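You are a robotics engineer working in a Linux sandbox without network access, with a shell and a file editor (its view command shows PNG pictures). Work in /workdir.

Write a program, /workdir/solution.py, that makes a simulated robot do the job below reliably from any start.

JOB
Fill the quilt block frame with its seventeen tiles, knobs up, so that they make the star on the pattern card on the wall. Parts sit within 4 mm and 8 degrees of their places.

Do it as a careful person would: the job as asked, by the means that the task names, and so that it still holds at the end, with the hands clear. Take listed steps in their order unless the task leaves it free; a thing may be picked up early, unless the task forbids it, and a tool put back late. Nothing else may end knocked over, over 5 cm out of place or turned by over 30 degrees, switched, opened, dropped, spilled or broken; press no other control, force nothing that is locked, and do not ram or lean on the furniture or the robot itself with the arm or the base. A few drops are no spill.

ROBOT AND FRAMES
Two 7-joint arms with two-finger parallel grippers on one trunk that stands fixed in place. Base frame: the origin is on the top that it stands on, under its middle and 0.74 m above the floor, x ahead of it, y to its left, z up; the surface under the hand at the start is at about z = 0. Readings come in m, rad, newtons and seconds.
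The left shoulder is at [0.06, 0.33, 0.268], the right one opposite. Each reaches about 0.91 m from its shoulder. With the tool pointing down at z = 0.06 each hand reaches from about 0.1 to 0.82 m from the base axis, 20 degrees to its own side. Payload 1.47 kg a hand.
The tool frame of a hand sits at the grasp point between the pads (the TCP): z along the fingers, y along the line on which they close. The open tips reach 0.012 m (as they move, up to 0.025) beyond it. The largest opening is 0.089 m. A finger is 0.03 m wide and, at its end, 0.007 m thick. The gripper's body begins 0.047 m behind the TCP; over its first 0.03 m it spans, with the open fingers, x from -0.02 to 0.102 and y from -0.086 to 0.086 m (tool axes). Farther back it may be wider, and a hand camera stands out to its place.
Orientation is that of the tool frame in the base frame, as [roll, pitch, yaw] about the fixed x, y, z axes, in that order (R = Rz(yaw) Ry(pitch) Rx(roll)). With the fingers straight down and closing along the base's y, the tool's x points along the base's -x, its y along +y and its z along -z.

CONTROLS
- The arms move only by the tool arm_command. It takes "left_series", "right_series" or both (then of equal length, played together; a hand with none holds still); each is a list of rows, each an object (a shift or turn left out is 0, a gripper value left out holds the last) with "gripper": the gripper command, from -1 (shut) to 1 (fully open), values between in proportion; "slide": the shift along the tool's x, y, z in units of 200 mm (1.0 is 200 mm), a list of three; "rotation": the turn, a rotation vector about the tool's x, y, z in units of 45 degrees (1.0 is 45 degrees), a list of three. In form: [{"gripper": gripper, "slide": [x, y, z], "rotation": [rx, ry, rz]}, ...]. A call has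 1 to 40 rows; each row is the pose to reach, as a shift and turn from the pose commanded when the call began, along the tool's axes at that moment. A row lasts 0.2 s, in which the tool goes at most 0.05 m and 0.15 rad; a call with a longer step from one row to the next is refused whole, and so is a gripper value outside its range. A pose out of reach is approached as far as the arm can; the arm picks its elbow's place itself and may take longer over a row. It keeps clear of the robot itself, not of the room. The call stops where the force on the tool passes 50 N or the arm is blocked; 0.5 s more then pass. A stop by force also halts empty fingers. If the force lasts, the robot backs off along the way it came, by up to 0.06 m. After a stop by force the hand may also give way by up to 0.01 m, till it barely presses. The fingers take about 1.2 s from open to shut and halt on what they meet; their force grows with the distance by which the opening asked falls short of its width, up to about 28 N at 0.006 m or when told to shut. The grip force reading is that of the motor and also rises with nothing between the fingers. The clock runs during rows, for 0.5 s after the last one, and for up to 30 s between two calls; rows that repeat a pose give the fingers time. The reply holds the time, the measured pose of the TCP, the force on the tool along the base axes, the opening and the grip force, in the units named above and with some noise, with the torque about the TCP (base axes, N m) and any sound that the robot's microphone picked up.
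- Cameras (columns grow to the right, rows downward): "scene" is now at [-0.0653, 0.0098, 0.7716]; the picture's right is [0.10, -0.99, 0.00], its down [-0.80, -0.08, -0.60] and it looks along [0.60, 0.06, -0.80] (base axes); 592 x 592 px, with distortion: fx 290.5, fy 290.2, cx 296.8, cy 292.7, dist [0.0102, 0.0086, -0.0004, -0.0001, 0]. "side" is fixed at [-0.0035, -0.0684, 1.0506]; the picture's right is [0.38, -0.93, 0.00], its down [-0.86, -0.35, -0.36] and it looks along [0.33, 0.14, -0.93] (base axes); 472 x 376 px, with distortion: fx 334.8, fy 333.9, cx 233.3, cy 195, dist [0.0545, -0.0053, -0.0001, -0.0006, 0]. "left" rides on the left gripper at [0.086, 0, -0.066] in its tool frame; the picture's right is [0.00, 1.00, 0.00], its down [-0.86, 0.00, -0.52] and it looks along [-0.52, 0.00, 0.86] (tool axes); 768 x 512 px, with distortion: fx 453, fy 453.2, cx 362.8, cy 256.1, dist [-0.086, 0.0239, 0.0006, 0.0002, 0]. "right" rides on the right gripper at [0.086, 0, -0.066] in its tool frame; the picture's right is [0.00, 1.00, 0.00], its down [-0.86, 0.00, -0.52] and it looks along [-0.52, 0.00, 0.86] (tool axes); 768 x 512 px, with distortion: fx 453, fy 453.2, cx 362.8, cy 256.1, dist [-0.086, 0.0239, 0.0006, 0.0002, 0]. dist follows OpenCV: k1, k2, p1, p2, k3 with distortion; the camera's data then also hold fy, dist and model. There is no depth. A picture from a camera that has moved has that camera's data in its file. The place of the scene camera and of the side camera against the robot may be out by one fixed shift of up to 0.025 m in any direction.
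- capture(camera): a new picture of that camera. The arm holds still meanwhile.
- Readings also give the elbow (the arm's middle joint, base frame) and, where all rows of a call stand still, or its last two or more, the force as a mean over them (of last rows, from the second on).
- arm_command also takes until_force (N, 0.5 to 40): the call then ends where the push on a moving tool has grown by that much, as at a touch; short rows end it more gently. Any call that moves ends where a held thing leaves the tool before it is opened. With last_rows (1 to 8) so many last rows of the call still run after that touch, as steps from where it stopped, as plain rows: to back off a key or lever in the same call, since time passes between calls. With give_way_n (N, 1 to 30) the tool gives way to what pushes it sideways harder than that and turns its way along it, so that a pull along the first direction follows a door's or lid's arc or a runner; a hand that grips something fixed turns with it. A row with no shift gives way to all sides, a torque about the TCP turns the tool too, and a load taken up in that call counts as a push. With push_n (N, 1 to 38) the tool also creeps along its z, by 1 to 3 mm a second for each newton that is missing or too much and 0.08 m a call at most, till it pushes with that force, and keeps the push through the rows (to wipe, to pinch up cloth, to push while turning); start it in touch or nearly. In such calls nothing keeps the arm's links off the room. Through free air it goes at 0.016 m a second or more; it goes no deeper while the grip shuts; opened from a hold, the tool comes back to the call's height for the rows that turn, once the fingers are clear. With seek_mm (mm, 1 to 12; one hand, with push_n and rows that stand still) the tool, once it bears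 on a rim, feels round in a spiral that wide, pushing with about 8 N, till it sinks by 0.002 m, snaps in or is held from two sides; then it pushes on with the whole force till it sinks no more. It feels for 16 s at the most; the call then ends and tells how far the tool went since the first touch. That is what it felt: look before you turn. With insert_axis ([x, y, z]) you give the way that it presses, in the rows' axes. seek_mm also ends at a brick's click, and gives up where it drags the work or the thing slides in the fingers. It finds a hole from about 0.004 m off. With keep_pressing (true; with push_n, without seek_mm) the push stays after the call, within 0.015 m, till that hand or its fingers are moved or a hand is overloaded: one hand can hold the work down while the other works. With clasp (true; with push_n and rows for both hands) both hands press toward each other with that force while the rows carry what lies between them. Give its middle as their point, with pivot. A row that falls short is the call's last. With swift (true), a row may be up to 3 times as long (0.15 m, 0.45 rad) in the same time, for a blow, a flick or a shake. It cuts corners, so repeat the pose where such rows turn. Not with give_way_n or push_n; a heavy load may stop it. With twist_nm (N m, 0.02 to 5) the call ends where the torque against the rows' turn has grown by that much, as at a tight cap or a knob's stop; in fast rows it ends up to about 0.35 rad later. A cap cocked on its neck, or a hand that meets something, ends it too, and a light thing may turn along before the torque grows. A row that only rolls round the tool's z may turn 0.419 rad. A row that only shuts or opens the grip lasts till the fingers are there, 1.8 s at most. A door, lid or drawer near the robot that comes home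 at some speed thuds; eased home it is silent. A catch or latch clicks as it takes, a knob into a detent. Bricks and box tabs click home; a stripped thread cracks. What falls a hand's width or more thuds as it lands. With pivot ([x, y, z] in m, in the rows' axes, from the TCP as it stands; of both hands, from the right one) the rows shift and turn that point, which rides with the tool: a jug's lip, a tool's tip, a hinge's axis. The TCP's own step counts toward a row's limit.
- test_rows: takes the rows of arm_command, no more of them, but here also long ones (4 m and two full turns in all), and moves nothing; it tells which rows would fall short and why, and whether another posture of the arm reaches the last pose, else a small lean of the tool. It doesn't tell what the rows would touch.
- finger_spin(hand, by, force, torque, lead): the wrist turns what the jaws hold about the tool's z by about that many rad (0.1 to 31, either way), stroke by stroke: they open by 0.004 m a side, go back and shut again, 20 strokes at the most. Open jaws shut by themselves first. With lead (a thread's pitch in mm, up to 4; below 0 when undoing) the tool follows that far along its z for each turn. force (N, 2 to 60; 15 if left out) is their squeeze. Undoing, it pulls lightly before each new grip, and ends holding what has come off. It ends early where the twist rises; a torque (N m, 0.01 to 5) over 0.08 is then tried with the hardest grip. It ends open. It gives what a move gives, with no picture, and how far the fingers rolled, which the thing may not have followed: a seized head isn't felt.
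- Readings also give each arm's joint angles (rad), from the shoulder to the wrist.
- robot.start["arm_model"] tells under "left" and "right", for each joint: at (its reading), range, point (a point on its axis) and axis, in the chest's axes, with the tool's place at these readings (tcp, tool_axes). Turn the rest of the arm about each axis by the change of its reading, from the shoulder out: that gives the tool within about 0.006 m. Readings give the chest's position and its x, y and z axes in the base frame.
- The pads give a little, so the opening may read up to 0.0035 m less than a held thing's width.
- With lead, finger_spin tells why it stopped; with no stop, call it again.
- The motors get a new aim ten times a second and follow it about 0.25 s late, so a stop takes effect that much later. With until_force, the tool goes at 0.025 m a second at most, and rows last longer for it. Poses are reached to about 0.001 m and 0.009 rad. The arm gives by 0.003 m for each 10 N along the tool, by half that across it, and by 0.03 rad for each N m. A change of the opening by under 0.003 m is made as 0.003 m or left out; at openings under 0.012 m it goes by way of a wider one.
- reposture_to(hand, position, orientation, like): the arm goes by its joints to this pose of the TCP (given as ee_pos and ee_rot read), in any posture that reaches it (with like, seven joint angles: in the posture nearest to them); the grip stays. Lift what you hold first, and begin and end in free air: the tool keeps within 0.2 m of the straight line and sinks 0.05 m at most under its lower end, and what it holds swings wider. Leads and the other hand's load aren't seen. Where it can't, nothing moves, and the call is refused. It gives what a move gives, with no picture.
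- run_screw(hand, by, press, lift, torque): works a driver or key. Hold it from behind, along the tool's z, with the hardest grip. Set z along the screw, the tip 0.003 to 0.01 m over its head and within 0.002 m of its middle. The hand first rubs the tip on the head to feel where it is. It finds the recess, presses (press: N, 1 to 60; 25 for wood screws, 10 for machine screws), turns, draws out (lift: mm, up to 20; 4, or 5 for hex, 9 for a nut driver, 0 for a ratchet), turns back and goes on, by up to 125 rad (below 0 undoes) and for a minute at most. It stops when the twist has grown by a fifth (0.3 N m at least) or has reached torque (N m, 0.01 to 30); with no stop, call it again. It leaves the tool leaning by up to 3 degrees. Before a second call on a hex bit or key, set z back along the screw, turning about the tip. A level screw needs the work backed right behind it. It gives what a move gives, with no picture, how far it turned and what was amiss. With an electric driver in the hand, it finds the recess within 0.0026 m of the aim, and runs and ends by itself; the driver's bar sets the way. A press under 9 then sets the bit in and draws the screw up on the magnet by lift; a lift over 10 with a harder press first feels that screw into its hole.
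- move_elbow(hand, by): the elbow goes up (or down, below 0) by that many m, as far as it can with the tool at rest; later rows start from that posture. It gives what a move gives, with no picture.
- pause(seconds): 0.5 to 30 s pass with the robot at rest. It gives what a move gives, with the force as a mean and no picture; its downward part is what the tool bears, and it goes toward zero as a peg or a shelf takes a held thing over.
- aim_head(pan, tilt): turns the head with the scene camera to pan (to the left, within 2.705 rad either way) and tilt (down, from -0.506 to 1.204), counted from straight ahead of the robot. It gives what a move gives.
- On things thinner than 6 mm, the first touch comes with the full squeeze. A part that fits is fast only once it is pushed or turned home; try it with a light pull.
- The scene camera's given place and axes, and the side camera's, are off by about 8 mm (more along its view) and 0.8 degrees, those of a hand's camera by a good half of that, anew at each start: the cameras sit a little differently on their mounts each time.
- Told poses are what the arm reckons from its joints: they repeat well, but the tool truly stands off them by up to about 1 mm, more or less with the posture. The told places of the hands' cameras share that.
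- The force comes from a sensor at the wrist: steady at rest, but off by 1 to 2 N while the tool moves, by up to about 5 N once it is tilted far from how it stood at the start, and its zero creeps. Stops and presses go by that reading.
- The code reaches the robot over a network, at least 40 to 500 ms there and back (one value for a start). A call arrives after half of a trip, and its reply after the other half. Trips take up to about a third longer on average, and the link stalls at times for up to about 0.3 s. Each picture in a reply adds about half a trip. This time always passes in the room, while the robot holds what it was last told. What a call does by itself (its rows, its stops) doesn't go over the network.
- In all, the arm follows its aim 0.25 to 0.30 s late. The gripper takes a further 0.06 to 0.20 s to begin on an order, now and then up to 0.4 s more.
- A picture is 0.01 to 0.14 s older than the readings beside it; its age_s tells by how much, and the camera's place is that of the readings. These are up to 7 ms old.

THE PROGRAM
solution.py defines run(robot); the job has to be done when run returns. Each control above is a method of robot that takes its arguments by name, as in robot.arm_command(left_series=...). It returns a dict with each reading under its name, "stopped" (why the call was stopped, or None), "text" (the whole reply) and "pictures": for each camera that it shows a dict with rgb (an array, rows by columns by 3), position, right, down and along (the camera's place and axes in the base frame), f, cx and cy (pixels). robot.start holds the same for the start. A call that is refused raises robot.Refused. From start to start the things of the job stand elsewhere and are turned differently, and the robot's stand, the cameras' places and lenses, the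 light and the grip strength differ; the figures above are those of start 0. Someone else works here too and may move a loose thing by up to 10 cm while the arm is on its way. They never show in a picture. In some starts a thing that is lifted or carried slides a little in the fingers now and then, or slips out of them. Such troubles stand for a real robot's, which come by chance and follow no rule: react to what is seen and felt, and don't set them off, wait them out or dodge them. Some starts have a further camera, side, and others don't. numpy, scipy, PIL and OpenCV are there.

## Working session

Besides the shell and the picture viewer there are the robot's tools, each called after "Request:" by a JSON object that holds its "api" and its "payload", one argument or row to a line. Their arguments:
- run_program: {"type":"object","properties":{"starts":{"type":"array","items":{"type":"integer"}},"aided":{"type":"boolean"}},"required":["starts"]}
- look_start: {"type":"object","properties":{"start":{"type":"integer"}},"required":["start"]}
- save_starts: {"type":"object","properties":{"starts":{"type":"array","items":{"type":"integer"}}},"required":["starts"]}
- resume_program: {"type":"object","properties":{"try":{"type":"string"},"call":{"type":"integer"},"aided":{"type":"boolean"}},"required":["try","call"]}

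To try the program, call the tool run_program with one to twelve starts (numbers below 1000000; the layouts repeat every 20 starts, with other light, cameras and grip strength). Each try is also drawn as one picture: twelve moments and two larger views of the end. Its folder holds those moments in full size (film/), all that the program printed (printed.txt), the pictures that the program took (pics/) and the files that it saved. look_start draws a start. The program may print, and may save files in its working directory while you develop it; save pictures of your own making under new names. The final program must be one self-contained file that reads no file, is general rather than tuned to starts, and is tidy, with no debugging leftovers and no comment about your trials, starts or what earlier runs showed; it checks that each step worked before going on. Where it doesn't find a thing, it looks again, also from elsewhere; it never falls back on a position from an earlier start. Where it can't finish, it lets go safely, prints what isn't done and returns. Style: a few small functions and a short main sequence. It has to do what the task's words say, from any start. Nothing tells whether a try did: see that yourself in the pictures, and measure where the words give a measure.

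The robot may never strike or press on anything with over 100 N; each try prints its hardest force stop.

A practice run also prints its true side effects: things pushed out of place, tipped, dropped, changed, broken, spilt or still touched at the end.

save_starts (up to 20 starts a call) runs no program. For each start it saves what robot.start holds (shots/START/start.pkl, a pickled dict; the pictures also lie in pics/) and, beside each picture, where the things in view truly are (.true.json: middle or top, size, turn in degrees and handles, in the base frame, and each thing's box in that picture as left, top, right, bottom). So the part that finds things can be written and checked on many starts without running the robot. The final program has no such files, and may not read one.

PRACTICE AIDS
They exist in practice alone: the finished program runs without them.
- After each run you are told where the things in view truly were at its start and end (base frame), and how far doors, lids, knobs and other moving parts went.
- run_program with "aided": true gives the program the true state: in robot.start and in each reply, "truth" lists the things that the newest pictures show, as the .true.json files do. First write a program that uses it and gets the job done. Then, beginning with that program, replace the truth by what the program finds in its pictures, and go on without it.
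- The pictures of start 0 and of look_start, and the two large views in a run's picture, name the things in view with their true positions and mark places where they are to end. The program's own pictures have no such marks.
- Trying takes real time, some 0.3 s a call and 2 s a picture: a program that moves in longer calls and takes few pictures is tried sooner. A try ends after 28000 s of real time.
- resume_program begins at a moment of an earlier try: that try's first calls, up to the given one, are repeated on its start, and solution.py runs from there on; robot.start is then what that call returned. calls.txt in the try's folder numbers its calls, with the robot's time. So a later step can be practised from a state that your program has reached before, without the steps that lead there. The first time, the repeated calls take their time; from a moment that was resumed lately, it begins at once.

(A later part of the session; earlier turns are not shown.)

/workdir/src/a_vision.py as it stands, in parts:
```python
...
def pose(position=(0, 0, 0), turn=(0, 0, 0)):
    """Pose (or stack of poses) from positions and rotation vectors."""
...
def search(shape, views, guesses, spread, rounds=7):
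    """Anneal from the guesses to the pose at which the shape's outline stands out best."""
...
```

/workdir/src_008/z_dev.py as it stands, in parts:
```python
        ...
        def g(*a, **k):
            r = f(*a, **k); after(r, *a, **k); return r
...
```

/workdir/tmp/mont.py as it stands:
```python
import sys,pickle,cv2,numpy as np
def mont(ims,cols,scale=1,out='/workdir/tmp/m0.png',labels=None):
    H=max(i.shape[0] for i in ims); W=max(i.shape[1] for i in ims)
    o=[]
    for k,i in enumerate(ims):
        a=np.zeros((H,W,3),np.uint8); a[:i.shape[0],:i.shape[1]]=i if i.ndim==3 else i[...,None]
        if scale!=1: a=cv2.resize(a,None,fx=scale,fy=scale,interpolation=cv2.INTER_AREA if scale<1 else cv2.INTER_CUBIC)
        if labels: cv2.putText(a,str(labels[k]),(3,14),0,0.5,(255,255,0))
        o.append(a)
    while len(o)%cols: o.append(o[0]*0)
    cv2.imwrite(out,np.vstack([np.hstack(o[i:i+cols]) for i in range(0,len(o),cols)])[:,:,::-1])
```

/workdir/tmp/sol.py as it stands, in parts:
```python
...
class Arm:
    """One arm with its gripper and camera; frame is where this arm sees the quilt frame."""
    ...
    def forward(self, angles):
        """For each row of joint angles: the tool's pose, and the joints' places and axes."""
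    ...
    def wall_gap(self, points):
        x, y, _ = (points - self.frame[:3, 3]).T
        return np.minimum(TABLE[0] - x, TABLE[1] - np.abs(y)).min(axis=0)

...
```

Request:
{"api": "run_program", "payload": {
  "starts": [24,25,26,27,29,30,31,32,33,34,35,37]
}}

```text
start 24: the program ran to its end; ended at 539 s after 328 calls; force stops 0; side effects: none; picture: runs/009_start24/film.png
truly, at the start (base frame, m): large square tile middle [0.393, 0.112, 0.023], turned 11.0 degrees; small square tile middle [0.469, -0.151, 0.023], turned -135.0 degrees; large triangle tile middle [0.119, 0.07, 0.018], turned -176.0 degrees; blue triangle tile middle [0.392, 0.34, 0.023], turned -149.0 degrees; red triangle tile middle [0.47, 0.257, 0.023], turned 2.0 degrees; small square tile middle [0.276, -0.384, 0.023], turned 114.0 degrees; large triangle tile middle [0.227, 0.117, 0.023], turned 71.0 degrees; blue triangle tile middle [0.338, -0.547, 0.023], turned -125.0 degrees; red triangle tile middle [0.408, -0.27, 0.023], turned -150.0 degrees; small square tile middle [0.188, -0.29, 0.023], turned -90.0 degrees; large triangle tile middle [0.294, 0.26, 0.023], turned 90.0 degrees; blue triangle tile middle [0.273, -0.277, 0.023], turned 0.0 degrees; red triangle tile middle [0.467, -0.467, 0.023], turned 12.0 degrees; small square tile middle [0.201, -0.499, 0.023], turned -114.0 degrees; large triangle tile middle [0.287, 0.359, 0.023], turned 28.0 degrees; blue triangle tile middle [0.19, -0.364, 0.023], turned 0.0 degrees
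truly, at the end (base frame, m): large square tile middle [0.29, -0.1, 0.031], turned 0.0 degrees; small square tile middle [0.366, -0.026, 0.031], turned -90.0 degrees; large triangle tile middle [0.291, 0.0, 0.031], turned 45.0 degrees; blue triangle tile middle [0.316, -0.176, 0.031], turned 180.0 degrees; red triangle tile middle [0.214, -0.075, 0.031], turned 179.0 degrees; small square tile middle [0.215, -0.176, 0.031], turned -180.0 degrees; large triangle tile middle [0.391, -0.1, 0.031], turned -45.0 degrees; blue triangle tile middle [0.215, -0.126, 0.031], turned 91.0 degrees; red triangle tile middle [0.366, -0.126, 0.031], turned 1.0 degrees; small square tile middle [0.215, -0.026, 0.031], turned 0.0 degrees; large triangle tile middle [0.19, -0.1, 0.031], turned 135.0 degrees; blue triangle tile middle [0.366, -0.075, 0.031], turned -90.0 degrees; red triangle tile middle [0.264, -0.176, 0.031], turned -91.0 degrees; small square tile middle [0.366, -0.176, 0.031], turned 0.0 degrees; large triangle tile middle [0.291, -0.201, 0.031], turned -135.0 degrees; blue triangle tile middle [0.264, -0.025, 0.031], turned 0.0 degrees
Done: all seventeen tiles sit in the frame as on the card.

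start 25: the program ran to its end; ended at 628 s after 370 calls; force stops 0; side effects: none; picture: runs/009_start25/film.png
truly, at the start (base frame, m): large square tile middle [0.502, 0.206, 0.023], turned -112.0 degrees; small square tile middle [0.512, -0.174, 0.023], turned -146.0 degrees; large triangle tile middle [0.293, 0.17, 0.023], turned -101.0 degrees; blue triangle tile middle [0.407, 0.471, 0.02], turned 106.0 degrees; red triangle tile middle [0.499, 0.333, 0.023], turned 26.0 degrees; small square tile middle [0.484, -0.387, 0.023], turned 100.0 degrees; large triangle tile middle [0.169, 0.021, 0.018], turned 173.0 degrees; blue triangle tile middle [0.463, -0.274, 0.023], turned 72.0 degrees; red triangle tile middle [0.397, -0.182, 0.023], turned 90.0 degrees; small square tile middle [0.237, -0.411, 0.023], turned 36.0 degrees; large triangle tile middle [0.172, 0.204, 0.013], turned 134.0 degrees; blue triangle tile middle [0.323, -0.177, 0.023], turned 0.0 degrees; red triangle tile middle [0.297, -0.283, 0.023], turned 180.0 degrees; small square tile middle [0.315, -0.36, 0.023], turned -90.0 degrees; large triangle tile middle [0.226, 0.35, 0.023], turned 135.0 degrees; blue triangle tile middle [0.193, -0.274, 0.023], turned 161.0 degrees
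truly, at the end (base frame, m): large square tile middle [0.34, 0.0, 0.031], turned -179.0 degrees; small square tile middle [0.416, 0.076, 0.031], turned -90.0 degrees; large triangle tile middle [0.34, 0.1, 0.031], turned 45.0 degrees; blue triangle tile middle [0.366, -0.075, 0.031], turned -180.0 degrees; red triangle tile middle [0.264, 0.025, 0.031], turned 180.0 degrees; small square tile middle [0.265, -0.075, 0.031], turned -180.0 degrees; large triangle tile middle [0.44, 0.0, 0.031], turned -45.0 degrees; blue triangle tile middle [0.265, -0.026, 0.031], turned 90.0 degrees; red triangle tile middle [0.416, -0.025, 0.031], turned 0.0 degrees; small square tile middle [0.415, -0.075, 0.031], turned 91.0 degrees; large triangle tile middle [0.24, -0.001, 0.031], turned 135.0 degrees; blue triangle tile middle [0.416, 0.025, 0.031], turned -90.0 degrees; red triangle tile middle [0.366, 0.075, 0.031], turned 90.0 degrees; small square tile middle [0.264, 0.076, 0.031], turned 0.0 degrees; large triangle tile middle [0.341, -0.1, 0.031], turned -135.0 degrees; blue triangle tile middle [0.315, 0.076, 0.031], turned 0.0 degrees
Looking again: the fingers missed the knob of a cream triangle
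Done: all seventeen tiles sit in the frame as on the card.

start 26: the program ran to its end; ended at 596 s after 372 calls; force stops 0; side effects: none; picture: runs/009_start26/film.png
truly, at the start (base frame, m): large square tile middle [0.435, 0.21, 0.023], turned -90.0 degrees; small square tile middle [0.512, -0.045, 0.023], turned 49.0 degrees; large triangle tile middle [0.291, 0.236, 0.023], turned -81.0 degrees; blue triangle tile middle [0.448, 0.453, 0.023], turned 26.0 degrees; red triangle tile middle [0.511, 0.36, 0.023], turned 37.0 degrees; small square tile middle [0.331, -0.402, 0.023], turned 180.0 degrees; large triangle tile middle [0.184, 0.23, 0.02], turned 179.0 degrees; blue triangle tile middle [0.523, -0.287, 0.022], turned 142.0 degrees; red triangle tile middle [0.397, -0.182, 0.023], turned 90.0 degrees; small square tile middle [0.238, -0.19, 0.023], turned -90.0 degrees; large triangle tile middle [0.352, 0.328, 0.023], turned -9.0 degrees; blue triangle tile middle [0.323, -0.177, 0.023], turned 0.0 degrees; red triangle tile middle [0.498, -0.409, 0.023], turned -98.0 degrees; small square tile middle [0.251, -0.354, 0.023], turned -150.0 degrees; large triangle tile middle [0.204, 0.349, 0.023], turned 89.0 degrees; blue triangle tile middle [0.213, -0.269, 0.023], turned -40.0 degrees
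truly, at the end (base frame, m): large square tile middle [0.339, 0.0, 0.031], turned -90.0 degrees; small square tile middle [0.415, 0.075, 0.031], turned 90.0 degrees; large triangle tile middle [0.44, 0.0, 0.031], turned -45.0 degrees; blue triangle tile middle [0.365, -0.076, 0.031], turned -180.0 degrees; red triangle tile middle [0.263, 0.024, 0.031], turned 180.0 degrees; small square tile middle [0.415, -0.076, 0.031], turned -90.0 degrees; large triangle tile middle [0.339, 0.1, 0.031], turned 45.0 degrees; blue triangle tile middle [0.265, -0.026, 0.031], turned 90.0 degrees; red triangle tile middle [0.415, -0.026, 0.031], turned -1.0 degrees; small square tile middle [0.264, 0.075, 0.031], turned -90.0 degrees; large triangle tile middle [0.239, -0.001, 0.031], turned 135.0 degrees; blue triangle tile middle [0.415, 0.025, 0.031], turned -90.0 degrees; red triangle tile middle [0.314, -0.076, 0.031], turned -89.0 degrees; small square tile middle [0.264, -0.076, 0.031], turned -90.0 degrees; large triangle tile middle [0.339, -0.101, 0.031], turned -135.0 degrees; blue triangle tile middle [0.314, 0.075, 0.031], turned 0.0 degrees
Looking again: the left arm fell short: stopped in row 21 (left hand): the held thing left the tool; the commanded pose is now the measured one
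Done: all seventeen tiles sit in the frame as on the card.

start 27: the program ran to its end; ended at 856 s after 438 calls; force stops 0; side effects: none; picture: runs/009_start27/film.png
truly, at the start (base frame, m): large square tile middle [0.435, 0.26, 0.023], turned -90.0 degrees; small square tile middle [0.475, -0.14, 0.023], turned -90.0 degrees; large triangle tile middle [0.346, 0.265, 0.023], turned -45.0 degrees; blue triangle tile middle [0.422, 0.497, 0.023], turned 4.0 degrees; red triangle tile middle [0.311, 0.499, 0.023], turned -73.0 degrees; small square tile middle [0.304, -0.142, 0.023], turned 92.0 degrees; large triangle tile middle [0.167, 0.25, 0.018], turned 173.0 degrees; blue triangle tile middle [0.55, -0.222, 0.013], turned -63.0 degrees; red triangle tile middle [0.397, -0.132, 0.023], turned 90.0 degrees; small square tile middle [0.219, -0.145, 0.023], turned 88.0 degrees; large triangle tile middle [0.526, 0.471, 0.022], turned 53.0 degrees; blue triangle tile middle [0.373, -0.389, 0.023], turned 96.0 degrees; red triangle tile middle [0.288, -0.26, 0.023], turned 152.0 degrees; small square tile middle [0.212, -0.259, 0.023], turned 176.0 degrees; large triangle tile middle [0.321, 0.394, 0.023], turned -54.0 degrees; blue triangle tile middle [0.22, -0.339, 0.023], turned -78.0 degrees
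truly, at the end (base frame, m): large square tile middle [0.339, 0.05, 0.031], turned -91.0 degrees; small square tile middle [0.264, -0.026, 0.031], turned -90.0 degrees; large triangle tile middle [0.44, 0.049, 0.031], turned -45.0 degrees; blue triangle tile middle [0.264, 0.024, 0.031], turned 90.0 degrees; red triangle tile middle [0.314, -0.027, 0.031], turned -91.0 degrees; small square tile middle [0.416, 0.125, 0.031], turned 90.0 degrees; large triangle tile middle [0.34, 0.15, 0.031], turned 45.0 degrees; blue triangle tile middle [0.416, 0.075, 0.031], turned -89.0 degrees; red triangle tile middle [0.416, 0.024, 0.031], turned 0.0 degrees; small square tile middle [0.264, 0.125, 0.031], turned 90.0 degrees; large triangle tile middle [0.34, -0.051, 0.031], turned -135.0 degrees; blue triangle tile middle [0.366, -0.026, 0.031], turned -180.0 degrees; red triangle tile middle [0.365, 0.125, 0.031], turned 90.0 degrees; small square tile middle [0.415, -0.026, 0.031], turned 180.0 degrees; large triangle tile middle [0.24, 0.049, 0.031], turned 135.0 degrees; blue triangle tile middle [0.315, 0.124, 0.031], turned -1.0 degrees
Looking again: the fingers missed the knob of a cream triangle
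Looking again: a yellow square won't go into its seat
Done: all seventeen tiles sit in the frame as on the card.

start 29: the program ran to its end; ended at 683 s after 392 calls; force stops 0; side effects: none; picture: runs/009_start29/film.png
truly, at the start (base frame, m): large square tile middle [0.435, 0.21, 0.023], turned -90.0 degrees; small square tile middle [0.503, -0.09, 0.023], turned 100.0 degrees; large triangle tile middle [0.434, 0.447, 0.023], turned -22.0 degrees; blue triangle tile middle [0.339, 0.32, 0.023], turned -172.0 degrees; red triangle tile middle [0.537, 0.391, 0.019], turned -115.0 degrees; small square tile middle [0.488, -0.383, 0.023], turned -168.0 degrees; large triangle tile middle [0.271, 0.215, 0.023], turned -45.0 degrees; blue triangle tile middle [0.473, -0.273, 0.023], turned -90.0 degrees; red triangle tile middle [0.46, -0.2, 0.023], turned -131.0 degrees; small square tile middle [0.183, -0.166, 0.02], turned 39.0 degrees; large triangle tile middle [0.278, 0.452, 0.023], turned 79.0 degrees; blue triangle tile middle [0.323, -0.177, 0.023], turned 0.0 degrees; red triangle tile middle [0.275, -0.289, 0.023], turned -42.0 degrees; small square tile middle [0.365, -0.456, 0.023], turned 111.0 degrees; large triangle tile middle [0.172, 0.38, 0.018], turned 178.0 degrees; blue triangle tile middle [0.241, -0.372, 0.023], turned -46.0 degrees
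truly, at the end (base frame, m): large square tile middle [0.34, 0.0, 0.031], turned -90.0 degrees; small square tile middle [0.416, 0.075, 0.031], turned 90.0 degrees; large triangle tile middle [0.341, -0.101, 0.031], turned -135.0 degrees; blue triangle tile middle [0.264, -0.025, 0.031], turned 90.0 degrees; red triangle tile middle [0.314, -0.075, 0.031], turned -92.0 degrees; small square tile middle [0.265, -0.076, 0.031], turned -90.0 degrees; large triangle tile middle [0.44, 0.0, 0.031], turned -45.0 degrees; blue triangle tile middle [0.316, 0.075, 0.031], turned -1.0 degrees; red triangle tile middle [0.416, -0.026, 0.031], turned 0.0 degrees; small square tile middle [0.265, 0.075, 0.031], turned 90.0 degrees; large triangle tile middle [0.24, 0.0, 0.031], turned 135.0 degrees; blue triangle tile middle [0.416, 0.026, 0.031], turned -90.0 degrees; red triangle tile middle [0.366, 0.076, 0.031], turned 90.0 degrees; small square tile middle [0.416, -0.076, 0.031], turned 180.0 degrees; large triangle tile middle [0.341, 0.1, 0.031], turned 45.0 degrees; blue triangle tile middle [0.367, -0.076, 0.031], turned -180.0 degrees
Looking again: a yellow square won't go into its seat
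Done: all seventeen tiles sit in the frame as on the card.

start 30: the program ran to its end; ended at 612 s after 330 calls; force stops 0; side effects: none; picture: runs/009_start30/film.png
truly, at the start (base frame, m): large square tile middle [0.435, 0.26, 0.023], turned -90.0 degrees; small square tile middle [0.503, 0.045, 0.023], turned 89.0 degrees; large triangle tile middle [0.346, 0.265, 0.023], turned -45.0 degrees; blue triangle tile middle [0.431, 0.451, 0.023], turned -97.0 degrees; red triangle tile middle [0.468, 0.357, 0.023], turned -90.0 degrees; small square tile middle [0.385, -0.22, 0.023], turned -90.0 degrees; large triangle tile middle [0.271, 0.265, 0.023], turned -45.0 degrees; blue triangle tile middle [0.48, -0.234, 0.023], turned 118.0 degrees; red triangle tile middle [0.397, -0.132, 0.023], turned 90.0 degrees; small square tile middle [0.21, -0.149, 0.023], turned -59.0 degrees; large triangle tile middle [0.297, 0.519, 0.023], turned 22.0 degrees; blue triangle tile middle [0.259, -0.383, 0.023], turned 91.0 degrees; red triangle tile middle [0.214, -0.301, 0.023], turned 39.0 degrees; small square tile middle [0.314, -0.196, 0.023], turned -158.0 degrees; large triangle tile middle [0.226, 0.4, 0.023], turned 135.0 degrees; blue triangle tile middle [0.496, -0.357, 0.023], turned -59.0 degrees
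truly, at the end (base frame, m): large square tile middle [0.34, 0.049, 0.031], turned -91.0 degrees; small square tile middle [0.415, 0.125, 0.031], turned 90.0 degrees; large triangle tile middle [0.44, 0.049, 0.031], turned -45.0 degrees; blue triangle tile middle [0.313, 0.126, 0.031], turned 0.0 degrees; red triangle tile middle [0.365, 0.126, 0.031], turned 89.0 degrees; small square tile middle [0.416, -0.026, 0.031], turned -90.0 degrees; large triangle tile middle [0.339, 0.15, 0.031], turned 45.0 degrees; blue triangle tile middle [0.416, 0.076, 0.031], turned -90.0 degrees; red triangle tile middle [0.415, 0.025, 0.031], turned 0.0 degrees; small square tile middle [0.264, 0.125, 0.031], turned 0.0 degrees; large triangle tile middle [0.339, -0.05, 0.031], turned -135.0 degrees; blue triangle tile middle [0.365, -0.026, 0.031], turned 179.0 degrees; red triangle tile middle [0.265, 0.076, 0.031], turned 180.0 degrees; small square tile middle [0.264, -0.026, 0.031], turned -90.0 degrees; large triangle tile middle [0.24, 0.05, 0.031], turned 135.0 degrees; blue triangle tile middle [0.265, 0.024, 0.031], turned 89.0 degrees
Done: all seventeen tiles sit in the frame as on the card.

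start 31: the program ran to its end; ended at 688 s after 411 calls; force stops 0; side effects: none; picture: runs/009_start31/film.png
truly, at the start (base frame, m): large square tile middle [0.435, 0.11, 0.023], turned -90.0 degrees; small square tile middle [0.475, -0.29, 0.023], turned -90.0 degrees; large triangle tile middle [0.346, 0.115, 0.023], turned -45.0 degrees; blue triangle tile middle [0.471, 0.308, 0.023], turned -101.0 degrees; red triangle tile middle [0.523, 0.221, 0.023], turned -49.0 degrees; small square tile middle [0.385, -0.37, 0.023], turned -90.0 degrees; large triangle tile middle [0.271, 0.115, 0.023], turned -45.0 degrees; blue triangle tile middle [0.513, -0.438, 0.023], turned 24.0 degrees; red triangle tile middle [0.344, -0.293, 0.023], turned -147.0 degrees; small square tile middle [0.227, -0.264, 0.023], turned 71.0 degrees; large triangle tile middle [0.336, 0.349, 0.023], turned 31.0 degrees; blue triangle tile middle [0.349, -0.531, 0.023], turned -3.0 degrees; red triangle tile middle [0.457, -0.529, 0.023], turned -133.0 degrees; small square tile middle [0.217, -0.488, 0.023], turned 96.0 degrees; large triangle tile middle [0.178, 0.319, 0.019], turned 97.0 degrees; blue triangle tile middle [0.22, -0.342, 0.023], turned 9.0 degrees
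truly, at the end (base frame, m): large square tile middle [0.34, -0.101, 0.031], turned -90.0 degrees; small square tile middle [0.265, -0.025, 0.031], turned 0.0 degrees; large triangle tile middle [0.441, -0.1, 0.031], turned -45.0 degrees; blue triangle tile middle [0.265, -0.125, 0.031], turned 90.0 degrees; red triangle tile middle [0.265, -0.074, 0.031], turned 180.0 degrees; small square tile middle [0.265, -0.175, 0.031], turned -90.0 degrees; large triangle tile middle [0.341, 0.0, 0.031], turned 45.0 degrees; blue triangle tile middle [0.314, -0.024, 0.031], turned 0.0 degrees; red triangle tile middle [0.416, -0.125, 0.031], turned 0.0 degrees; small square tile middle [0.416, -0.025, 0.031], turned 90.0 degrees; large triangle tile middle [0.241, -0.1, 0.031], turned 135.0 degrees; blue triangle tile middle [0.365, -0.175, 0.031], turned 180.0 degrees; red triangle tile middle [0.314, -0.175, 0.031], turned -90.0 degrees; small square tile middle [0.416, -0.176, 0.031], turned 180.0 degrees; large triangle tile middle [0.341, -0.2, 0.031], turned -135.0 degrees; blue triangle tile middle [0.417, -0.074, 0.031], turned -89.0 degrees
Looking again: the fingers missed the knob of a cream triangle
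Looking again: the fingers met something over a cream triangle
Done: all seventeen tiles sit in the frame as on the card.

start 32: the program ran to its end; ended at 623 s after 378 calls; force stops 0; side effects: none; picture: runs/009_start32/film.png
truly, at the start (base frame, m): large square tile middle [0.435, 0.21, 0.023], turned -90.0 degrees; small square tile middle [0.475, -0.19, 0.023], turned -90.0 degrees; large triangle tile middle [0.346, 0.215, 0.023], turned -45.0 degrees; blue triangle tile middle [0.426, 0.42, 0.023], turned 128.0 degrees; red triangle tile middle [0.468, 0.307, 0.023], turned -90.0 degrees; small square tile middle [0.404, -0.35, 0.023], turned 125.0 degrees; large triangle tile middle [0.271, 0.215, 0.023], turned -45.0 degrees; blue triangle tile middle [0.535, -0.264, 0.019], turned -1.0 degrees; red triangle tile middle [0.397, -0.182, 0.023], turned 90.0 degrees; small square tile middle [0.183, -0.209, 0.019], turned 17.0 degrees; large triangle tile middle [0.331, 0.481, 0.018], turned 68.0 degrees; blue triangle tile middle [0.422, -0.428, 0.023], turned 106.0 degrees; red triangle tile middle [0.297, -0.283, 0.023], turned 180.0 degrees; small square tile middle [0.315, -0.36, 0.023], turned -90.0 degrees; large triangle tile middle [0.192, 0.326, 0.023], turned 118.0 degrees; blue triangle tile middle [0.224, -0.328, 0.023], turned -131.0 degrees
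truly, at the end (base frame, m): large square tile middle [0.338, 0.0, 0.031], turned -90.0 degrees; small square tile middle [0.415, 0.075, 0.031], turned -90.0 degrees; large triangle tile middle [0.439, 0.0, 0.031], turned -45.0 degrees; blue triangle tile middle [0.263, -0.026, 0.031], turned 90.0 degrees; red triangle tile middle [0.263, 0.025, 0.031], turned 180.0 degrees; small square tile middle [0.263, -0.076, 0.031], turned -180.0 degrees; large triangle tile middle [0.339, 0.1, 0.031], turned 45.0 degrees; blue triangle tile middle [0.415, 0.026, 0.031], turned -90.0 degrees; red triangle tile middle [0.414, -0.026, 0.031], turned 0.0 degrees; small square tile middle [0.263, 0.076, 0.031], turned 0.0 degrees; large triangle tile middle [0.34, -0.1, 0.031], turned -135.0 degrees; blue triangle tile middle [0.365, -0.075, 0.031], turned -180.0 degrees; red triangle tile middle [0.363, 0.076, 0.031], turned 90.0 degrees; small square tile middle [0.415, -0.076, 0.031], turned -90.0 degrees; large triangle tile middle [0.239, -0.001, 0.031], turned 135.0 degrees; blue triangle tile middle [0.314, 0.075, 0.031], turned 0.0 degrees
Looking again: the fingers missed the knob of a green square
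Done: all seventeen tiles sit in the frame as on the card.

start 33: the program ran to its end; ended at 745 s after 419 calls; force stops 0; side effects: none; picture: runs/009_start33/film.png
truly, at the start (base frame, m): large square tile middle [0.435, 0.21, 0.023], turned -90.0 degrees; small square tile middle [0.475, -0.19, 0.023], turned -90.0 degrees; large triangle tile middle [0.346, 0.215, 0.023], turned -45.0 degrees; blue triangle tile middle [0.384, 0.448, 0.023], turned -169.0 degrees; red triangle tile middle [0.55, 0.265, 0.0], turned -83.0 degrees; small square tile middle [0.228, -0.358, 0.023], turned -34.0 degrees; large triangle tile middle [0.224, 0.229, 0.023], turned 18.0 degrees; blue triangle tile middle [0.452, -0.262, 0.023], turned 30.0 degrees; red triangle tile middle [0.397, -0.182, 0.023], turned 90.0 degrees; small square tile middle [0.185, -0.173, 0.02], turned -27.0 degrees; large triangle tile middle [0.309, 0.35, 0.023], turned 135.0 degrees; blue triangle tile middle [0.316, -0.182, 0.023], turned -150.0 degrees; red triangle tile middle [0.297, -0.283, 0.023], turned 180.0 degrees; small square tile middle [0.415, -0.448, 0.023], turned -15.0 degrees; large triangle tile middle [0.177, 0.364, 0.019], turned 176.0 degrees; blue triangle tile middle [0.488, -0.359, 0.023], turned 42.0 degrees
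truly, at the end (base frame, m): large square tile middle [0.339, 0.0, 0.031], turned -91.0 degrees; small square tile middle [0.264, 0.076, 0.031], turned -90.0 degrees; large triangle tile middle [0.44, 0.001, 0.031], turned -45.0 degrees; blue triangle tile middle [0.366, -0.075, 0.031], turned 179.0 degrees; red triangle tile middle [0.265, 0.026, 0.031], turned 179.0 degrees; small square tile middle [0.264, -0.075, 0.031], turned 0.0 degrees; large triangle tile middle [0.341, 0.101, 0.031], turned 45.0 degrees; blue triangle tile middle [0.314, 0.076, 0.031], turned 0.0 degrees; red triangle tile middle [0.415, -0.026, 0.031], turned 0.0 degrees; small square tile middle [0.416, 0.075, 0.031], turned 0.0 degrees; large triangle tile middle [0.24, -0.001, 0.031], turned 135.0 degrees; blue triangle tile middle [0.416, 0.026, 0.031], turned -90.0 degrees; red triangle tile middle [0.365, 0.076, 0.031], turned 90.0 degrees; small square tile middle [0.415, -0.075, 0.031], turned 0.0 degrees; large triangle tile middle [0.341, -0.1, 0.031], turned -135.0 degrees; blue triangle tile middle [0.264, -0.026, 0.031], turned 90.0 degrees
Looking again: a red triangle needs a straighter grip
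Done: all seventeen tiles sit in the frame as on the card.

start 34: the program ran to its end; ended at 1144 s after 714 calls; force stops 0; side effects: none; picture: runs/009_start34/film.png
truly, at the start (base frame, m): large square tile middle [0.385, 0.11, 0.023], turned -90.0 degrees; small square tile middle [0.425, -0.29, 0.023], turned -90.0 degrees; large triangle tile middle [0.296, 0.115, 0.023], turned -45.0 degrees; blue triangle tile middle [0.453, 0.279, 0.023], turned -41.0 degrees; red triangle tile middle [0.322, 0.361, 0.023], turned 48.0 degrees; small square tile middle [0.243, -0.53, 0.023], turned 88.0 degrees; large triangle tile middle [0.159, 0.113, 0.023], turned -173.0 degrees; blue triangle tile middle [0.423, -0.373, 0.023], turned -90.0 degrees; red triangle tile middle [0.347, -0.282, 0.023], turned 90.0 degrees; small square tile middle [0.164, -0.295, 0.023], turned -91.0 degrees; large triangle tile middle [0.259, 0.25, 0.023], turned 135.0 degrees; blue triangle tile middle [0.158, -0.477, 0.023], turned -118.0 degrees; red triangle tile middle [0.216, -0.37, 0.023], turned 8.0 degrees; small square tile middle [0.265, -0.46, 0.023], turned -90.0 degrees; large triangle tile middle [0.148, 0.216, 0.022], turned -16.0 degrees; blue triangle tile middle [0.438, -0.48, 0.023], turned -167.0 degrees
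truly, at the end (base frame, m): large square tile middle [0.29, -0.1, 0.031], turned -90.0 degrees; small square tile middle [0.364, -0.025, 0.031], turned -90.0 degrees; large triangle tile middle [0.39, -0.1, 0.031], turned -45.0 degrees; blue triangle tile middle [0.316, -0.176, 0.031], turned 180.0 degrees; red triangle tile middle [0.264, -0.177, 0.031], turned -92.0 degrees; small square tile middle [0.214, -0.176, 0.031], turned 180.0 degrees; large triangle tile middle [0.29, 0.0, 0.031], turned 45.0 degrees; blue triangle tile middle [0.365, -0.074, 0.031], turned -89.0 degrees; red triangle tile middle [0.366, -0.125, 0.031], turned 0.0 degrees; small square tile middle [0.365, -0.176, 0.031], turned -90.0 degrees; large triangle tile middle [0.189, -0.1, 0.031], turned 135.0 degrees; blue triangle tile middle [0.265, -0.024, 0.031], turned 0.0 degrees; red triangle tile middle [0.314, -0.025, 0.031], turned 90.0 degrees; small square tile middle [0.214, -0.025, 0.031], turned 0.0 degrees; large triangle tile middle [0.135, 0.251, 0.018], turned -27.0 degrees; blue triangle tile middle [0.213, -0.125, 0.031], turned 91.0 degrees
Looking again: a green square is not seen where it was
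Looking again: the left arm fell short: stopped in row 1 (left hand): the arm was blocked (forearm on something outside); the commanded pose is now the measured one
Looking again: the left arm fell short: stopped in row 1 (left hand): the arm was blocked; the commanded pose is now the measured one
Looking again: the left arm fell short: stopped in row 1 (left hand): the arm was blocked; the commanded pose is now the measured one
Looking again: the left arm fell short: stopped in row 1 (left hand): the arm was blocked (forearm on something outside); the commanded pose is now the measured one
Looking again: the left arm fell short: stopped in row 1 (left hand): the arm was blocked (forearm on something outside); the commanded pose is now the measured one
Looking again: the left arm fell short: stopped in row 5 (left hand): the held thing left the tool; the commanded pose is now the measured one
Looking again: the fingers missed the knob of a cream triangle
Looking again: the left arm fell short: stopped in row 5 (left hand): the held thing left the tool; the commanded pose is now the measured one
Looking again: the left arm fell short: stopped in row 5 (left hand): the held thing left the tool; the commanded pose is now the measured one
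Not done: these tiles are not in their places: cream triangle.

start 35: the program ran to its end; ended at 563 s after 344 calls; force stops 0; side effects: none; picture: runs/009_start35/film.png
truly, at the start (base frame, m): large square tile middle [0.435, 0.26, 0.023], turned -90.0 degrees; small square tile middle [0.475, -0.14, 0.023], turned -90.0 degrees; large triangle tile middle [0.346, 0.265, 0.023], turned -45.0 degrees; blue triangle tile middle [0.435, 0.486, 0.023], turned -3.0 degrees; red triangle tile middle [0.514, 0.421, 0.023], turned -109.0 degrees; small square tile middle [0.242, -0.344, 0.023], turned -91.0 degrees; large triangle tile middle [0.233, 0.267, 0.023], turned -91.0 degrees; blue triangle tile middle [0.531, -0.3, 0.02], turned -122.0 degrees; red triangle tile middle [0.521, 0.068, 0.023], turned -34.0 degrees; small square tile middle [0.238, -0.14, 0.023], turned -90.0 degrees; large triangle tile middle [0.309, 0.4, 0.023], turned 135.0 degrees; blue triangle tile middle [0.323, -0.127, 0.023], turned 0.0 degrees; red triangle tile middle [0.397, -0.175, 0.023], turned 56.0 degrees; small square tile middle [0.315, -0.31, 0.023], turned -90.0 degrees; large triangle tile middle [0.252, 0.519, 0.023], turned 35.0 degrees; blue triangle tile middle [0.198, -0.261, 0.022], turned -124.0 degrees
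truly, at the end (base frame, m): large square tile middle [0.34, 0.05, 0.031], turned -90.0 degrees; small square tile middle [0.265, 0.125, 0.031], turned -90.0 degrees; large triangle tile middle [0.44, 0.05, 0.031], turned -45.0 degrees; blue triangle tile middle [0.366, -0.025, 0.031], turned 179.0 degrees; red triangle tile middle [0.314, -0.026, 0.031], turned -90.0 degrees; small square tile middle [0.416, -0.026, 0.031], turned -90.0 degrees; large triangle tile middle [0.341, 0.15, 0.031], turned 45.0 degrees; blue triangle tile middle [0.265, 0.025, 0.031], turned 90.0 degrees; red triangle tile middle [0.416, 0.024, 0.031], turned -1.0 degrees; small square tile middle [0.416, 0.125, 0.031], turned -90.0 degrees; large triangle tile middle [0.24, 0.05, 0.031], turned 135.0 degrees; blue triangle tile middle [0.416, 0.075, 0.031], turned -90.0 degrees; red triangle tile middle [0.366, 0.126, 0.031], turned 90.0 degrees; small square tile middle [0.264, -0.026, 0.031], turned 0.0 degrees; large triangle tile middle [0.34, -0.051, 0.031], turned -135.0 degrees; blue triangle tile middle [0.315, 0.125, 0.031], turned -1.0 degrees
Done: all seventeen tiles sit in the frame as on the card.

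start 37: the program ran to its end; ended at 667 s after 375 calls; force stops 0; side effects: none; picture: runs/009_start37/film.png
truly, at the start (base frame, m): large square tile middle [0.435, 0.26, 0.023], turned -90.0 degrees; small square tile middle [0.475, -0.14, 0.023], turned -90.0 degrees; large triangle tile middle [0.346, 0.265, 0.023], turned -45.0 degrees; blue triangle tile middle [0.513, 0.492, 0.023], turned 14.0 degrees; red triangle tile middle [0.539, 0.339, 0.02], turned -152.0 degrees; small square tile middle [0.276, -0.373, 0.023], turned -88.0 degrees; large triangle tile middle [0.201, 0.276, 0.023], turned 92.0 degrees; blue triangle tile middle [0.475, -0.263, 0.023], turned -77.0 degrees; red triangle tile middle [0.397, -0.132, 0.023], turned 90.0 degrees; small square tile middle [0.187, -0.302, 0.02], turned -177.0 degrees; large triangle tile middle [0.36, 0.525, 0.023], turned 46.0 degrees; blue triangle tile middle [0.377, -0.397, 0.023], turned -166.0 degrees; red triangle tile middle [0.295, -0.158, 0.023], turned 31.0 degrees; small square tile middle [0.36, -0.303, 0.023], turned -105.0 degrees; large triangle tile middle [0.167, 0.454, 0.018], turned 178.0 degrees; blue triangle tile middle [0.191, -0.135, 0.02], turned -11.0 degrees
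truly, at the end (base frame, m): large square tile middle [0.341, 0.05, 0.031], turned -90.0 degrees; small square tile middle [0.416, 0.126, 0.031], turned -90.0 degrees; large triangle tile middle [0.44, 0.05, 0.031], turned -45.0 degrees; blue triangle tile middle [0.365, -0.025, 0.031], turned 179.0 degrees; red triangle tile middle [0.264, 0.076, 0.031], turned 179.0 degrees; small square tile middle [0.416, -0.026, 0.031], turned 0.0 degrees; large triangle tile middle [0.341, 0.15, 0.031], turned 45.0 degrees; blue triangle tile middle [0.315, 0.125, 0.031], turned -1.0 degrees; red triangle tile middle [0.416, 0.025, 0.031], turned 0.0 degrees; small square tile middle [0.264, -0.025, 0.031], turned -90.0 degrees; large triangle tile middle [0.34, -0.05, 0.031], turned -135.0 degrees; blue triangle tile middle [0.264, 0.025, 0.031], turned 90.0 degrees; red triangle tile middle [0.366, 0.126, 0.031], turned 89.0 degrees; small square tile middle [0.265, 0.126, 0.031], turned 0.0 degrees; large triangle tile middle [0.24, 0.05, 0.031], turned 135.0 degrees; blue triangle tile middle [0.416, 0.076, 0.031], turned -91.0 degrees
Looking again: a green square needs a straighter grip
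Done: all seventeen tiles sit in the frame as on the card.
```

```bash
cd /workdir/tmp; f=../runs/009_start34/out.txt; grep -nE "SETBACK|PICK left cream|CAL" $f | sed -E 's/ +/ /g; s/seat \([^)]*\)//; s/the left arm fell short: stopped in//; s/; the commanded.*//' | cut -c1-150; n=$(grep -nE "forearm" $f | head -1 | cut -d: -f1); sed -n "$((n-8)),$((n+6))p" $f | sed -E 's/ +/ /g; s/clk.*row/row/' | cut -c1-170
```

```text
17: 29 CAL (289.6 -100.2 25.0 y0.1 t0.0) (2.6 -1.9 -2.6 y0.0 t0.2) 0.9456869009584664
31: 52 CAL (290.0 -99.9 25.0 y-0.0 t0.0) (-0.4 -0.3 0.4 y0.3 t0.7) 0.9627329192546584
42:SETBACK the left arm can't reach there safely
90:SETBACK a green square is not seen where it was
114:SETBACK the left arm can't reach there safely
230:PICK left cream triangle (279.8 115.3 18.4 y0.1 t1.0)  grip (0.0 0.0 27.0 y-45.0 t0.0) (0.0 0.0 27.0 y-45.0 t0.0)
250:PICK left cream triangle (168.8 126.0 19.0 y-127.2 t0.9)  grip (-0.8 3.2 28.6 y105.0 t17.2) (-0.8 3.2 28.6 y105.0 t17.2)
270:PICK left cream triangle (134.4 207.9 15.7 y29.2 t12.8)  grip (7.9 -6.6 29.9 y157.2 t40.9) (8.8 -5.1 30.1 y150.0 t40.1)
279:SETBACK a cream triangle needs a straighter grip
282:SETBACK  row 1 (left hand): the arm was blocked (forearm on something outside)
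304:SETBACK the left arm can't reach there safely
334:PICK left cream triangle (133.1 210.2 15.3 y34.3 t14.5)  grip (5.3 -11.1 31.2 y149.0 t43.1) (8.2 -8.2 31.8 y135.0 t40.1)
343:SETBACK a cream triangle needs a straighter grip
346:SETBACK  row 1 (left hand): the arm was blocked
368:SETBACK the left arm can't reach there safely
399:PICK left cream triangle (275.3 249.5 19.3 y179.9 t0.7)  grip (-0.8 0.5 27.7 y150.0 t5.7) (-0.8 0.5 27.7 y150.0 t5.7)
419:PICK left cream triangle (130.9 215.7 14.7 y34.8 t12.0)  grip (5.3 -11.1 31.2 y149.0 t43.1) (8.2 -8.2 31.8 y135.0 t40.1)
428:SETBACK a cream triangle needs a straighter grip
431:SETBACK  row 1 (left hand): the arm was blocked
453:SETBACK the left arm can't reach there safely
455:SETBACK the left arm fell short: stopped (left hand): the arm was blocked
482:PICK left cream triangle (129.2 218.7 17.8 y35.6 t12.9)  grip (5.3 -11.1 31.2 y149.0 t43.1) (8.2 -8.2 31.8 y135.0 t40.1)
491:SETBACK a cream triangle needs a straighter grip
494:SETBACK  row 1 (left hand): the arm was blocked (forearm on something outside)
516:SETBACK the left arm can't reach there safely
545:PICK left cream triangle (130.0 225.6 14.5 y34.6 t12.5)  grip (5.3 -11.1 31.2 y149.0 t43.1) (8.2 -8.2 31.8 y135.0 t40.1)
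554:SETBACK a cream triangle needs a straighter grip
557:SETBACK  row 1 (left hand): the arm was blocked (forearm on something outside)
579:SETBACK the left arm can't reach there safely
608:PICK left cream triangle (130.8 232.0 16.2 y35.0 t12.3)  grip (5.3 -11.1 31.2 y149.0 t43.1) (8.2 -8.2 31.8 y135.0 t40.1)
617:SETBACK  row 5 (left hand): the held thing left the tool
638:SETBACK the left arm can't reach there safely
640:SETBACK the left arm fell short: stopped (left hand): the arm was blocked (forearm on something outside)
667:PICK left cream triangle (125.3 219.5 23.9 y39.1 t10.1)  grip (5.3 -11.1 31.2 y149.0 t43.1) (8.2 -8.2 31.8 y135.0 t40.1)
673:PICK left cream triangle (124.8 231.8 22.0 y37.3 t14.5)  grip (5.9 -8.5 29.9 y-37.8 t40.9) (7.2 -7.2 30.1 y-45.0 t40.1)
679:PICK left cream triangle (128.8 233.2 18.0 y39.4 t12.7)  grip (5.3 -11.1 31.2 y149.0 t43.1) (8.2 -8.2 31.8 y135.0 t40.1)
687:SETBACK the fingers missed the knob of a cream triangle
708:SETBACK the left arm can't reach there safely
737:PICK left cream triangle (122.9 234.9 14.8 y36.2 t9.4)  grip (5.3 -11.1 31.2 y149.0 t43.1) (8.2 -8.2 31.8 y135.0 t40.1)
746:SETBACK  row 5 (left hand): the held thing left the tool
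767:SETBACK the left arm can't reach there safely
796:PICK left cream triangle (123.8 240.0 14.0 y28.1 t10.2)  grip (8.0 -9.3 31.2 y164.0 t43.1) (10.0 -5.8 31.8 y150.0 t40.1)
805:SETBACK  row 5 (left hand): the held thing left the tool
826:SETBACK the left arm can't reach there safely
 325 look 57
 325 refine cream 1 (134.4 207.9 15.7 y29.2 t12.8) -> (135.0 207.9 15.5 y30.1 t13.2) 1.00
 326 cmd3 l (149.4 204.4 69.0 y-175.1 t27.6) [0.682, -0.443, -0.005, 2.965, 0.23, 1.072, -2.569] F [0.3, 0.3, 0.1] w 0.0276 clk 304.1 
 328 cmd9 l (138.4 206.6 47.5 y-175.1 t27.6) [0.709, -0.393, 0.002, 3.014, 0.269, 0.969, -2.581] F [0.1, -0.1, 1.5] w 0.0281 clk 306.6 
 332 cmd1 l (138.1 206.8 47.8 y-175.1 t27.7) [0.709, -0.394, 0.0, 3.016, 0.267, 0.97, -2.583] F [-1.1, 0.8, 2.5] w 0.0133 clk 308.0 
 335 cmd7 l (138.1 206.9 110.2 y-175.0 t27.6) [0.686, -0.644, -0.005, 2.95, 0.215, 1.279, -2.513] F [-0.2, -0.2, 0.1] w 0.0133 clk 310.0 
 335 
SETBACK a cream triangle needs a straighter grip
 339 cmd40 l (139.1 207.7 109.8 y-174.8 t27.6) [0.766, -0.642, -0.098, 2.95, 0.166, 1.271, -2.468] F [0.1, 0.0, 0.3] w 0.0133 row 1 (left hand): the arm was blocked (fore
 339 
SETBACK the left arm fell short: stopped in row 1 (left hand): the arm was blocked (forearm on something outside); the commanded pose is now the measured one
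 347 cmd29 l (139.2 207.6 48.5 y-174.7 t27.6) [0.801, -0.4, -0.115, 3.016, 0.211, 0.967, -2.538] F [-0.1, 0.2, 1.1] w 0.0133 row 23 (left hand): the force on the tool cha
 349 cmd1 l (139.1 207.7 48.4 y-174.7 t27.6) [0.801, -0.4, -0.115, 3.016, 0.211, 0.967, -2.539] F [-0.1, 0.0, 0.3] w 0.0276 clk 318.3 
 351 cmd4 l (152.6 204.6 75.5 y-174.7 t27.6) [0.773, -0.463, -0.122, 2.955, 0.171, 1.091, -2.522] F [-0.6, 0.0, 0.2] w 0.0276 clk 319.7 
 351 cmd3 l (152.0 204.9 124.7 y-174.7 t27.5) [0.757, -0.627, -0.113, 2.89, 0.147, 1.312, -2.471] F [0.2, -0.2, 0.2] w 0.0276 clk 320.9 
```

View /workdir/runs/009_start34/film.png

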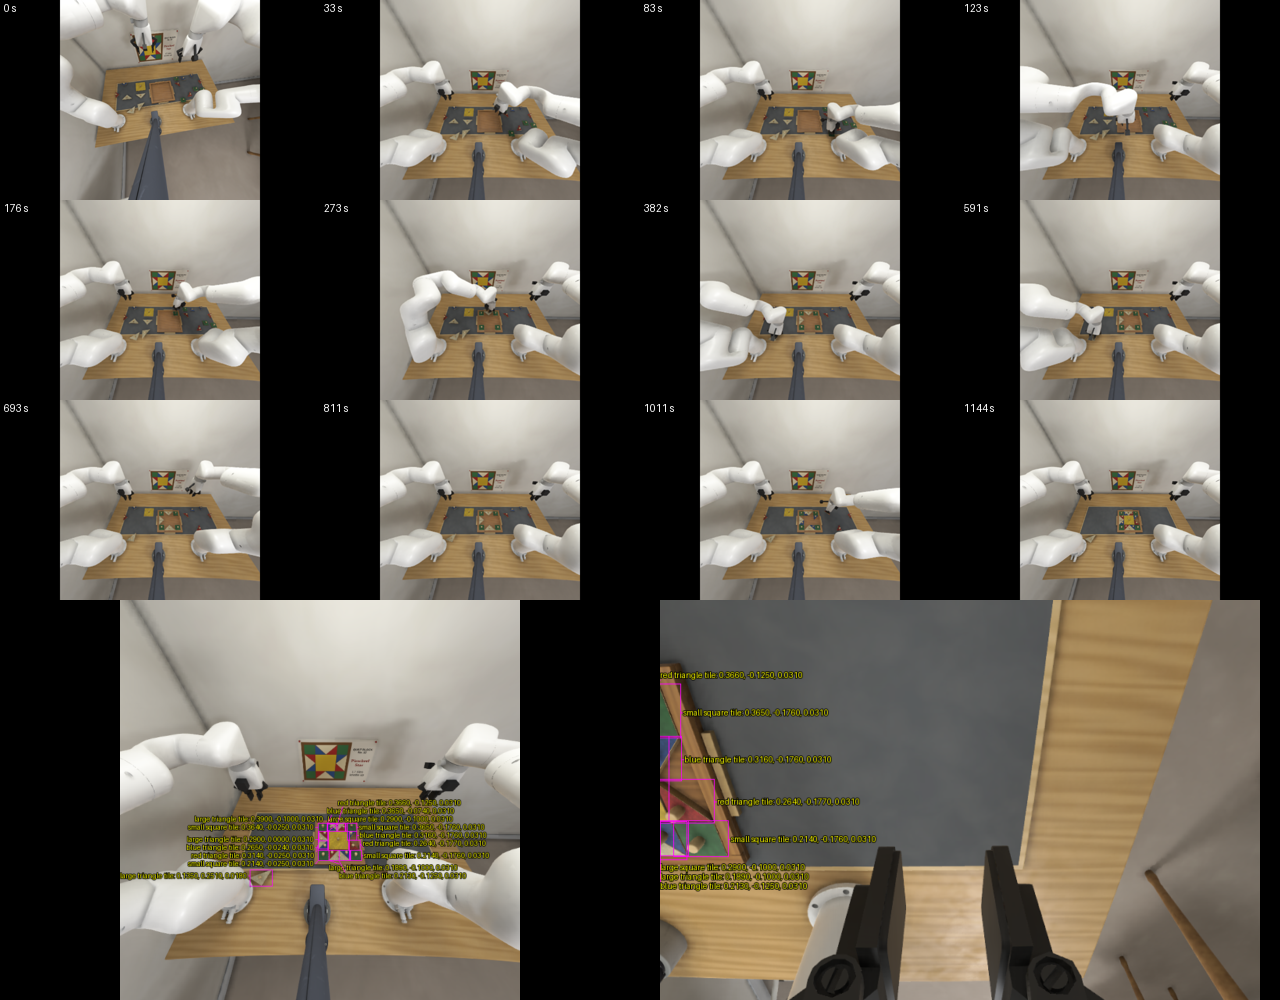

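```bash
cd /workdir/tmp; cat > w1.py <<'E'
from ds import *
import re
class R: pass
r=R(); r.start=pickle.load(open(f'/workdir/shots/14/start.pkl','rb'))
A={h[0]:Arm(r,h) for h in('left','right')}
def states(d):
    for i,l in enumerate(open(d+'/out.txt')):
        m=re.search(r'(cmd\d+|post) ([lr]) (\(.*?\)) (\[.*?\]) F',l)
        if m: yield i+1,m[1],m[2],m[3],np.array(eval(m[4])),l
def frame(d):
    l=[l for l in open(d+'/out.txt') if 'CAL' in l][0]; return pose([float(x)/1000 for x in l.split('(')[1].split()[:3]])
if __name__=='__main__':
  d='/workdir/runs/009_start34'; fr=frame(d); prev={}
  for i,c,h,p,q,l in states(d):
    a=A[h]; a.frame=fr; J=a.forward(q[None])[1][0]; g=.61-np.abs(J[:,1]-fr[1,3])
    if 'blocked' in l: print(i,c,p,q,'gaps',(g[2:]*1000).round(),'\n      from',*prev[h])
    prev[h]=(p,q,round(g[2:].min()*1000))
  print(a.forward(np.zeros((1,7)))[1][0].round(3).tolist())
  for d in sorted(glob.glob('/workdir/runs/00[89]_*')):
    fr=frame(d); G=[]
    for i,c,h,p,q,l in states(d):
        a=A[h]; a.frame=fr; G.append(a.wall_gap(a.forward(q[None])[1][:,2:])[0])
    print(d[-7:],round(min(G)*1000),end='; ')
E
python3 w1.py
```

```text
280 cmd40 (139.1 207.7 109.8 y-174.8 t27.6) [ 0.77 -0.64 -0.1   2.95  0.17  1.27 -2.47] gaps [ 58.  83. 285. 285. 317.] 
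      from (138.1 206.9 110.2 y-175.0 t27.6) [ 0.69 -0.64 -0.01  2.95  0.21  1.28 -2.51] 68
344 cmd40 (136.1 206.4 113.8 y-179.2 t29.3) [ 1.26 -0.58 -0.41  2.87 -0.09  1.31 -2.18] gaps [ 27.  59. 322. 322. 350.] 
      from (135.3 206.1 114.3 y-179.3 t29.2) [ 0.89 -0.54 -0.01  2.87  0.09  1.31 -2.36] 62
429 cmd40 (136.3 213.0 112.9 y-177.8 t31.3) [ 1.22 -0.57 -0.43  2.87 -0.07  1.32 -2.23] gaps [ 32.  62. 314. 314. 341.] 
      from (135.8 212.4 113.6 y-178.0 t31.2) [ 0.84 -0.53 -0.02  2.87  0.1   1.33 -2.41] 70
492 cmd40 (135.1 219.4 112.8 y-179.2 t29.8) [ 1.01 -0.61 -0.25  2.91  0.    1.32 -2.35] gaps [ 38.  66. 302. 302. 328.] 
      from (133.6 218.9 112.8 y-179.7 t29.9) [ 0.8  -0.59 -0.02  2.91  0.11  1.33 -2.47] 62
555 cmd40 (136.5 222.1 113.4 y-179.8 t30.8) [ 1.09 -0.59 -0.31  2.9  -0.04  1.34 -2.31] gaps [ 35.  65. 308. 308. 332.] 
      from (135.5 221.5 113.9 y-179.9 t30.7) [ 0.82 -0.57 -0.02  2.9   0.09  1.34 -2.45] 64
[[0.06, 0.33, 0.268], [0.06, 0.33, 0.268], [0.06, 0.33, 0.561], [0.113, 0.33, 0.561], [0.035, 0.33, 0.904], [0.035, 0.33, 0.904], [-0.041, 0.33, 1.001]]
_start1 73; start13 123; start14 27; _start2 93; _start3 134; _start8 136; start24 85; start25 85; start26 134; start27 104; start29 125; start30 103; start31 37; start32 89; start33 126; start34 27; start35 94; start37 93; 
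```

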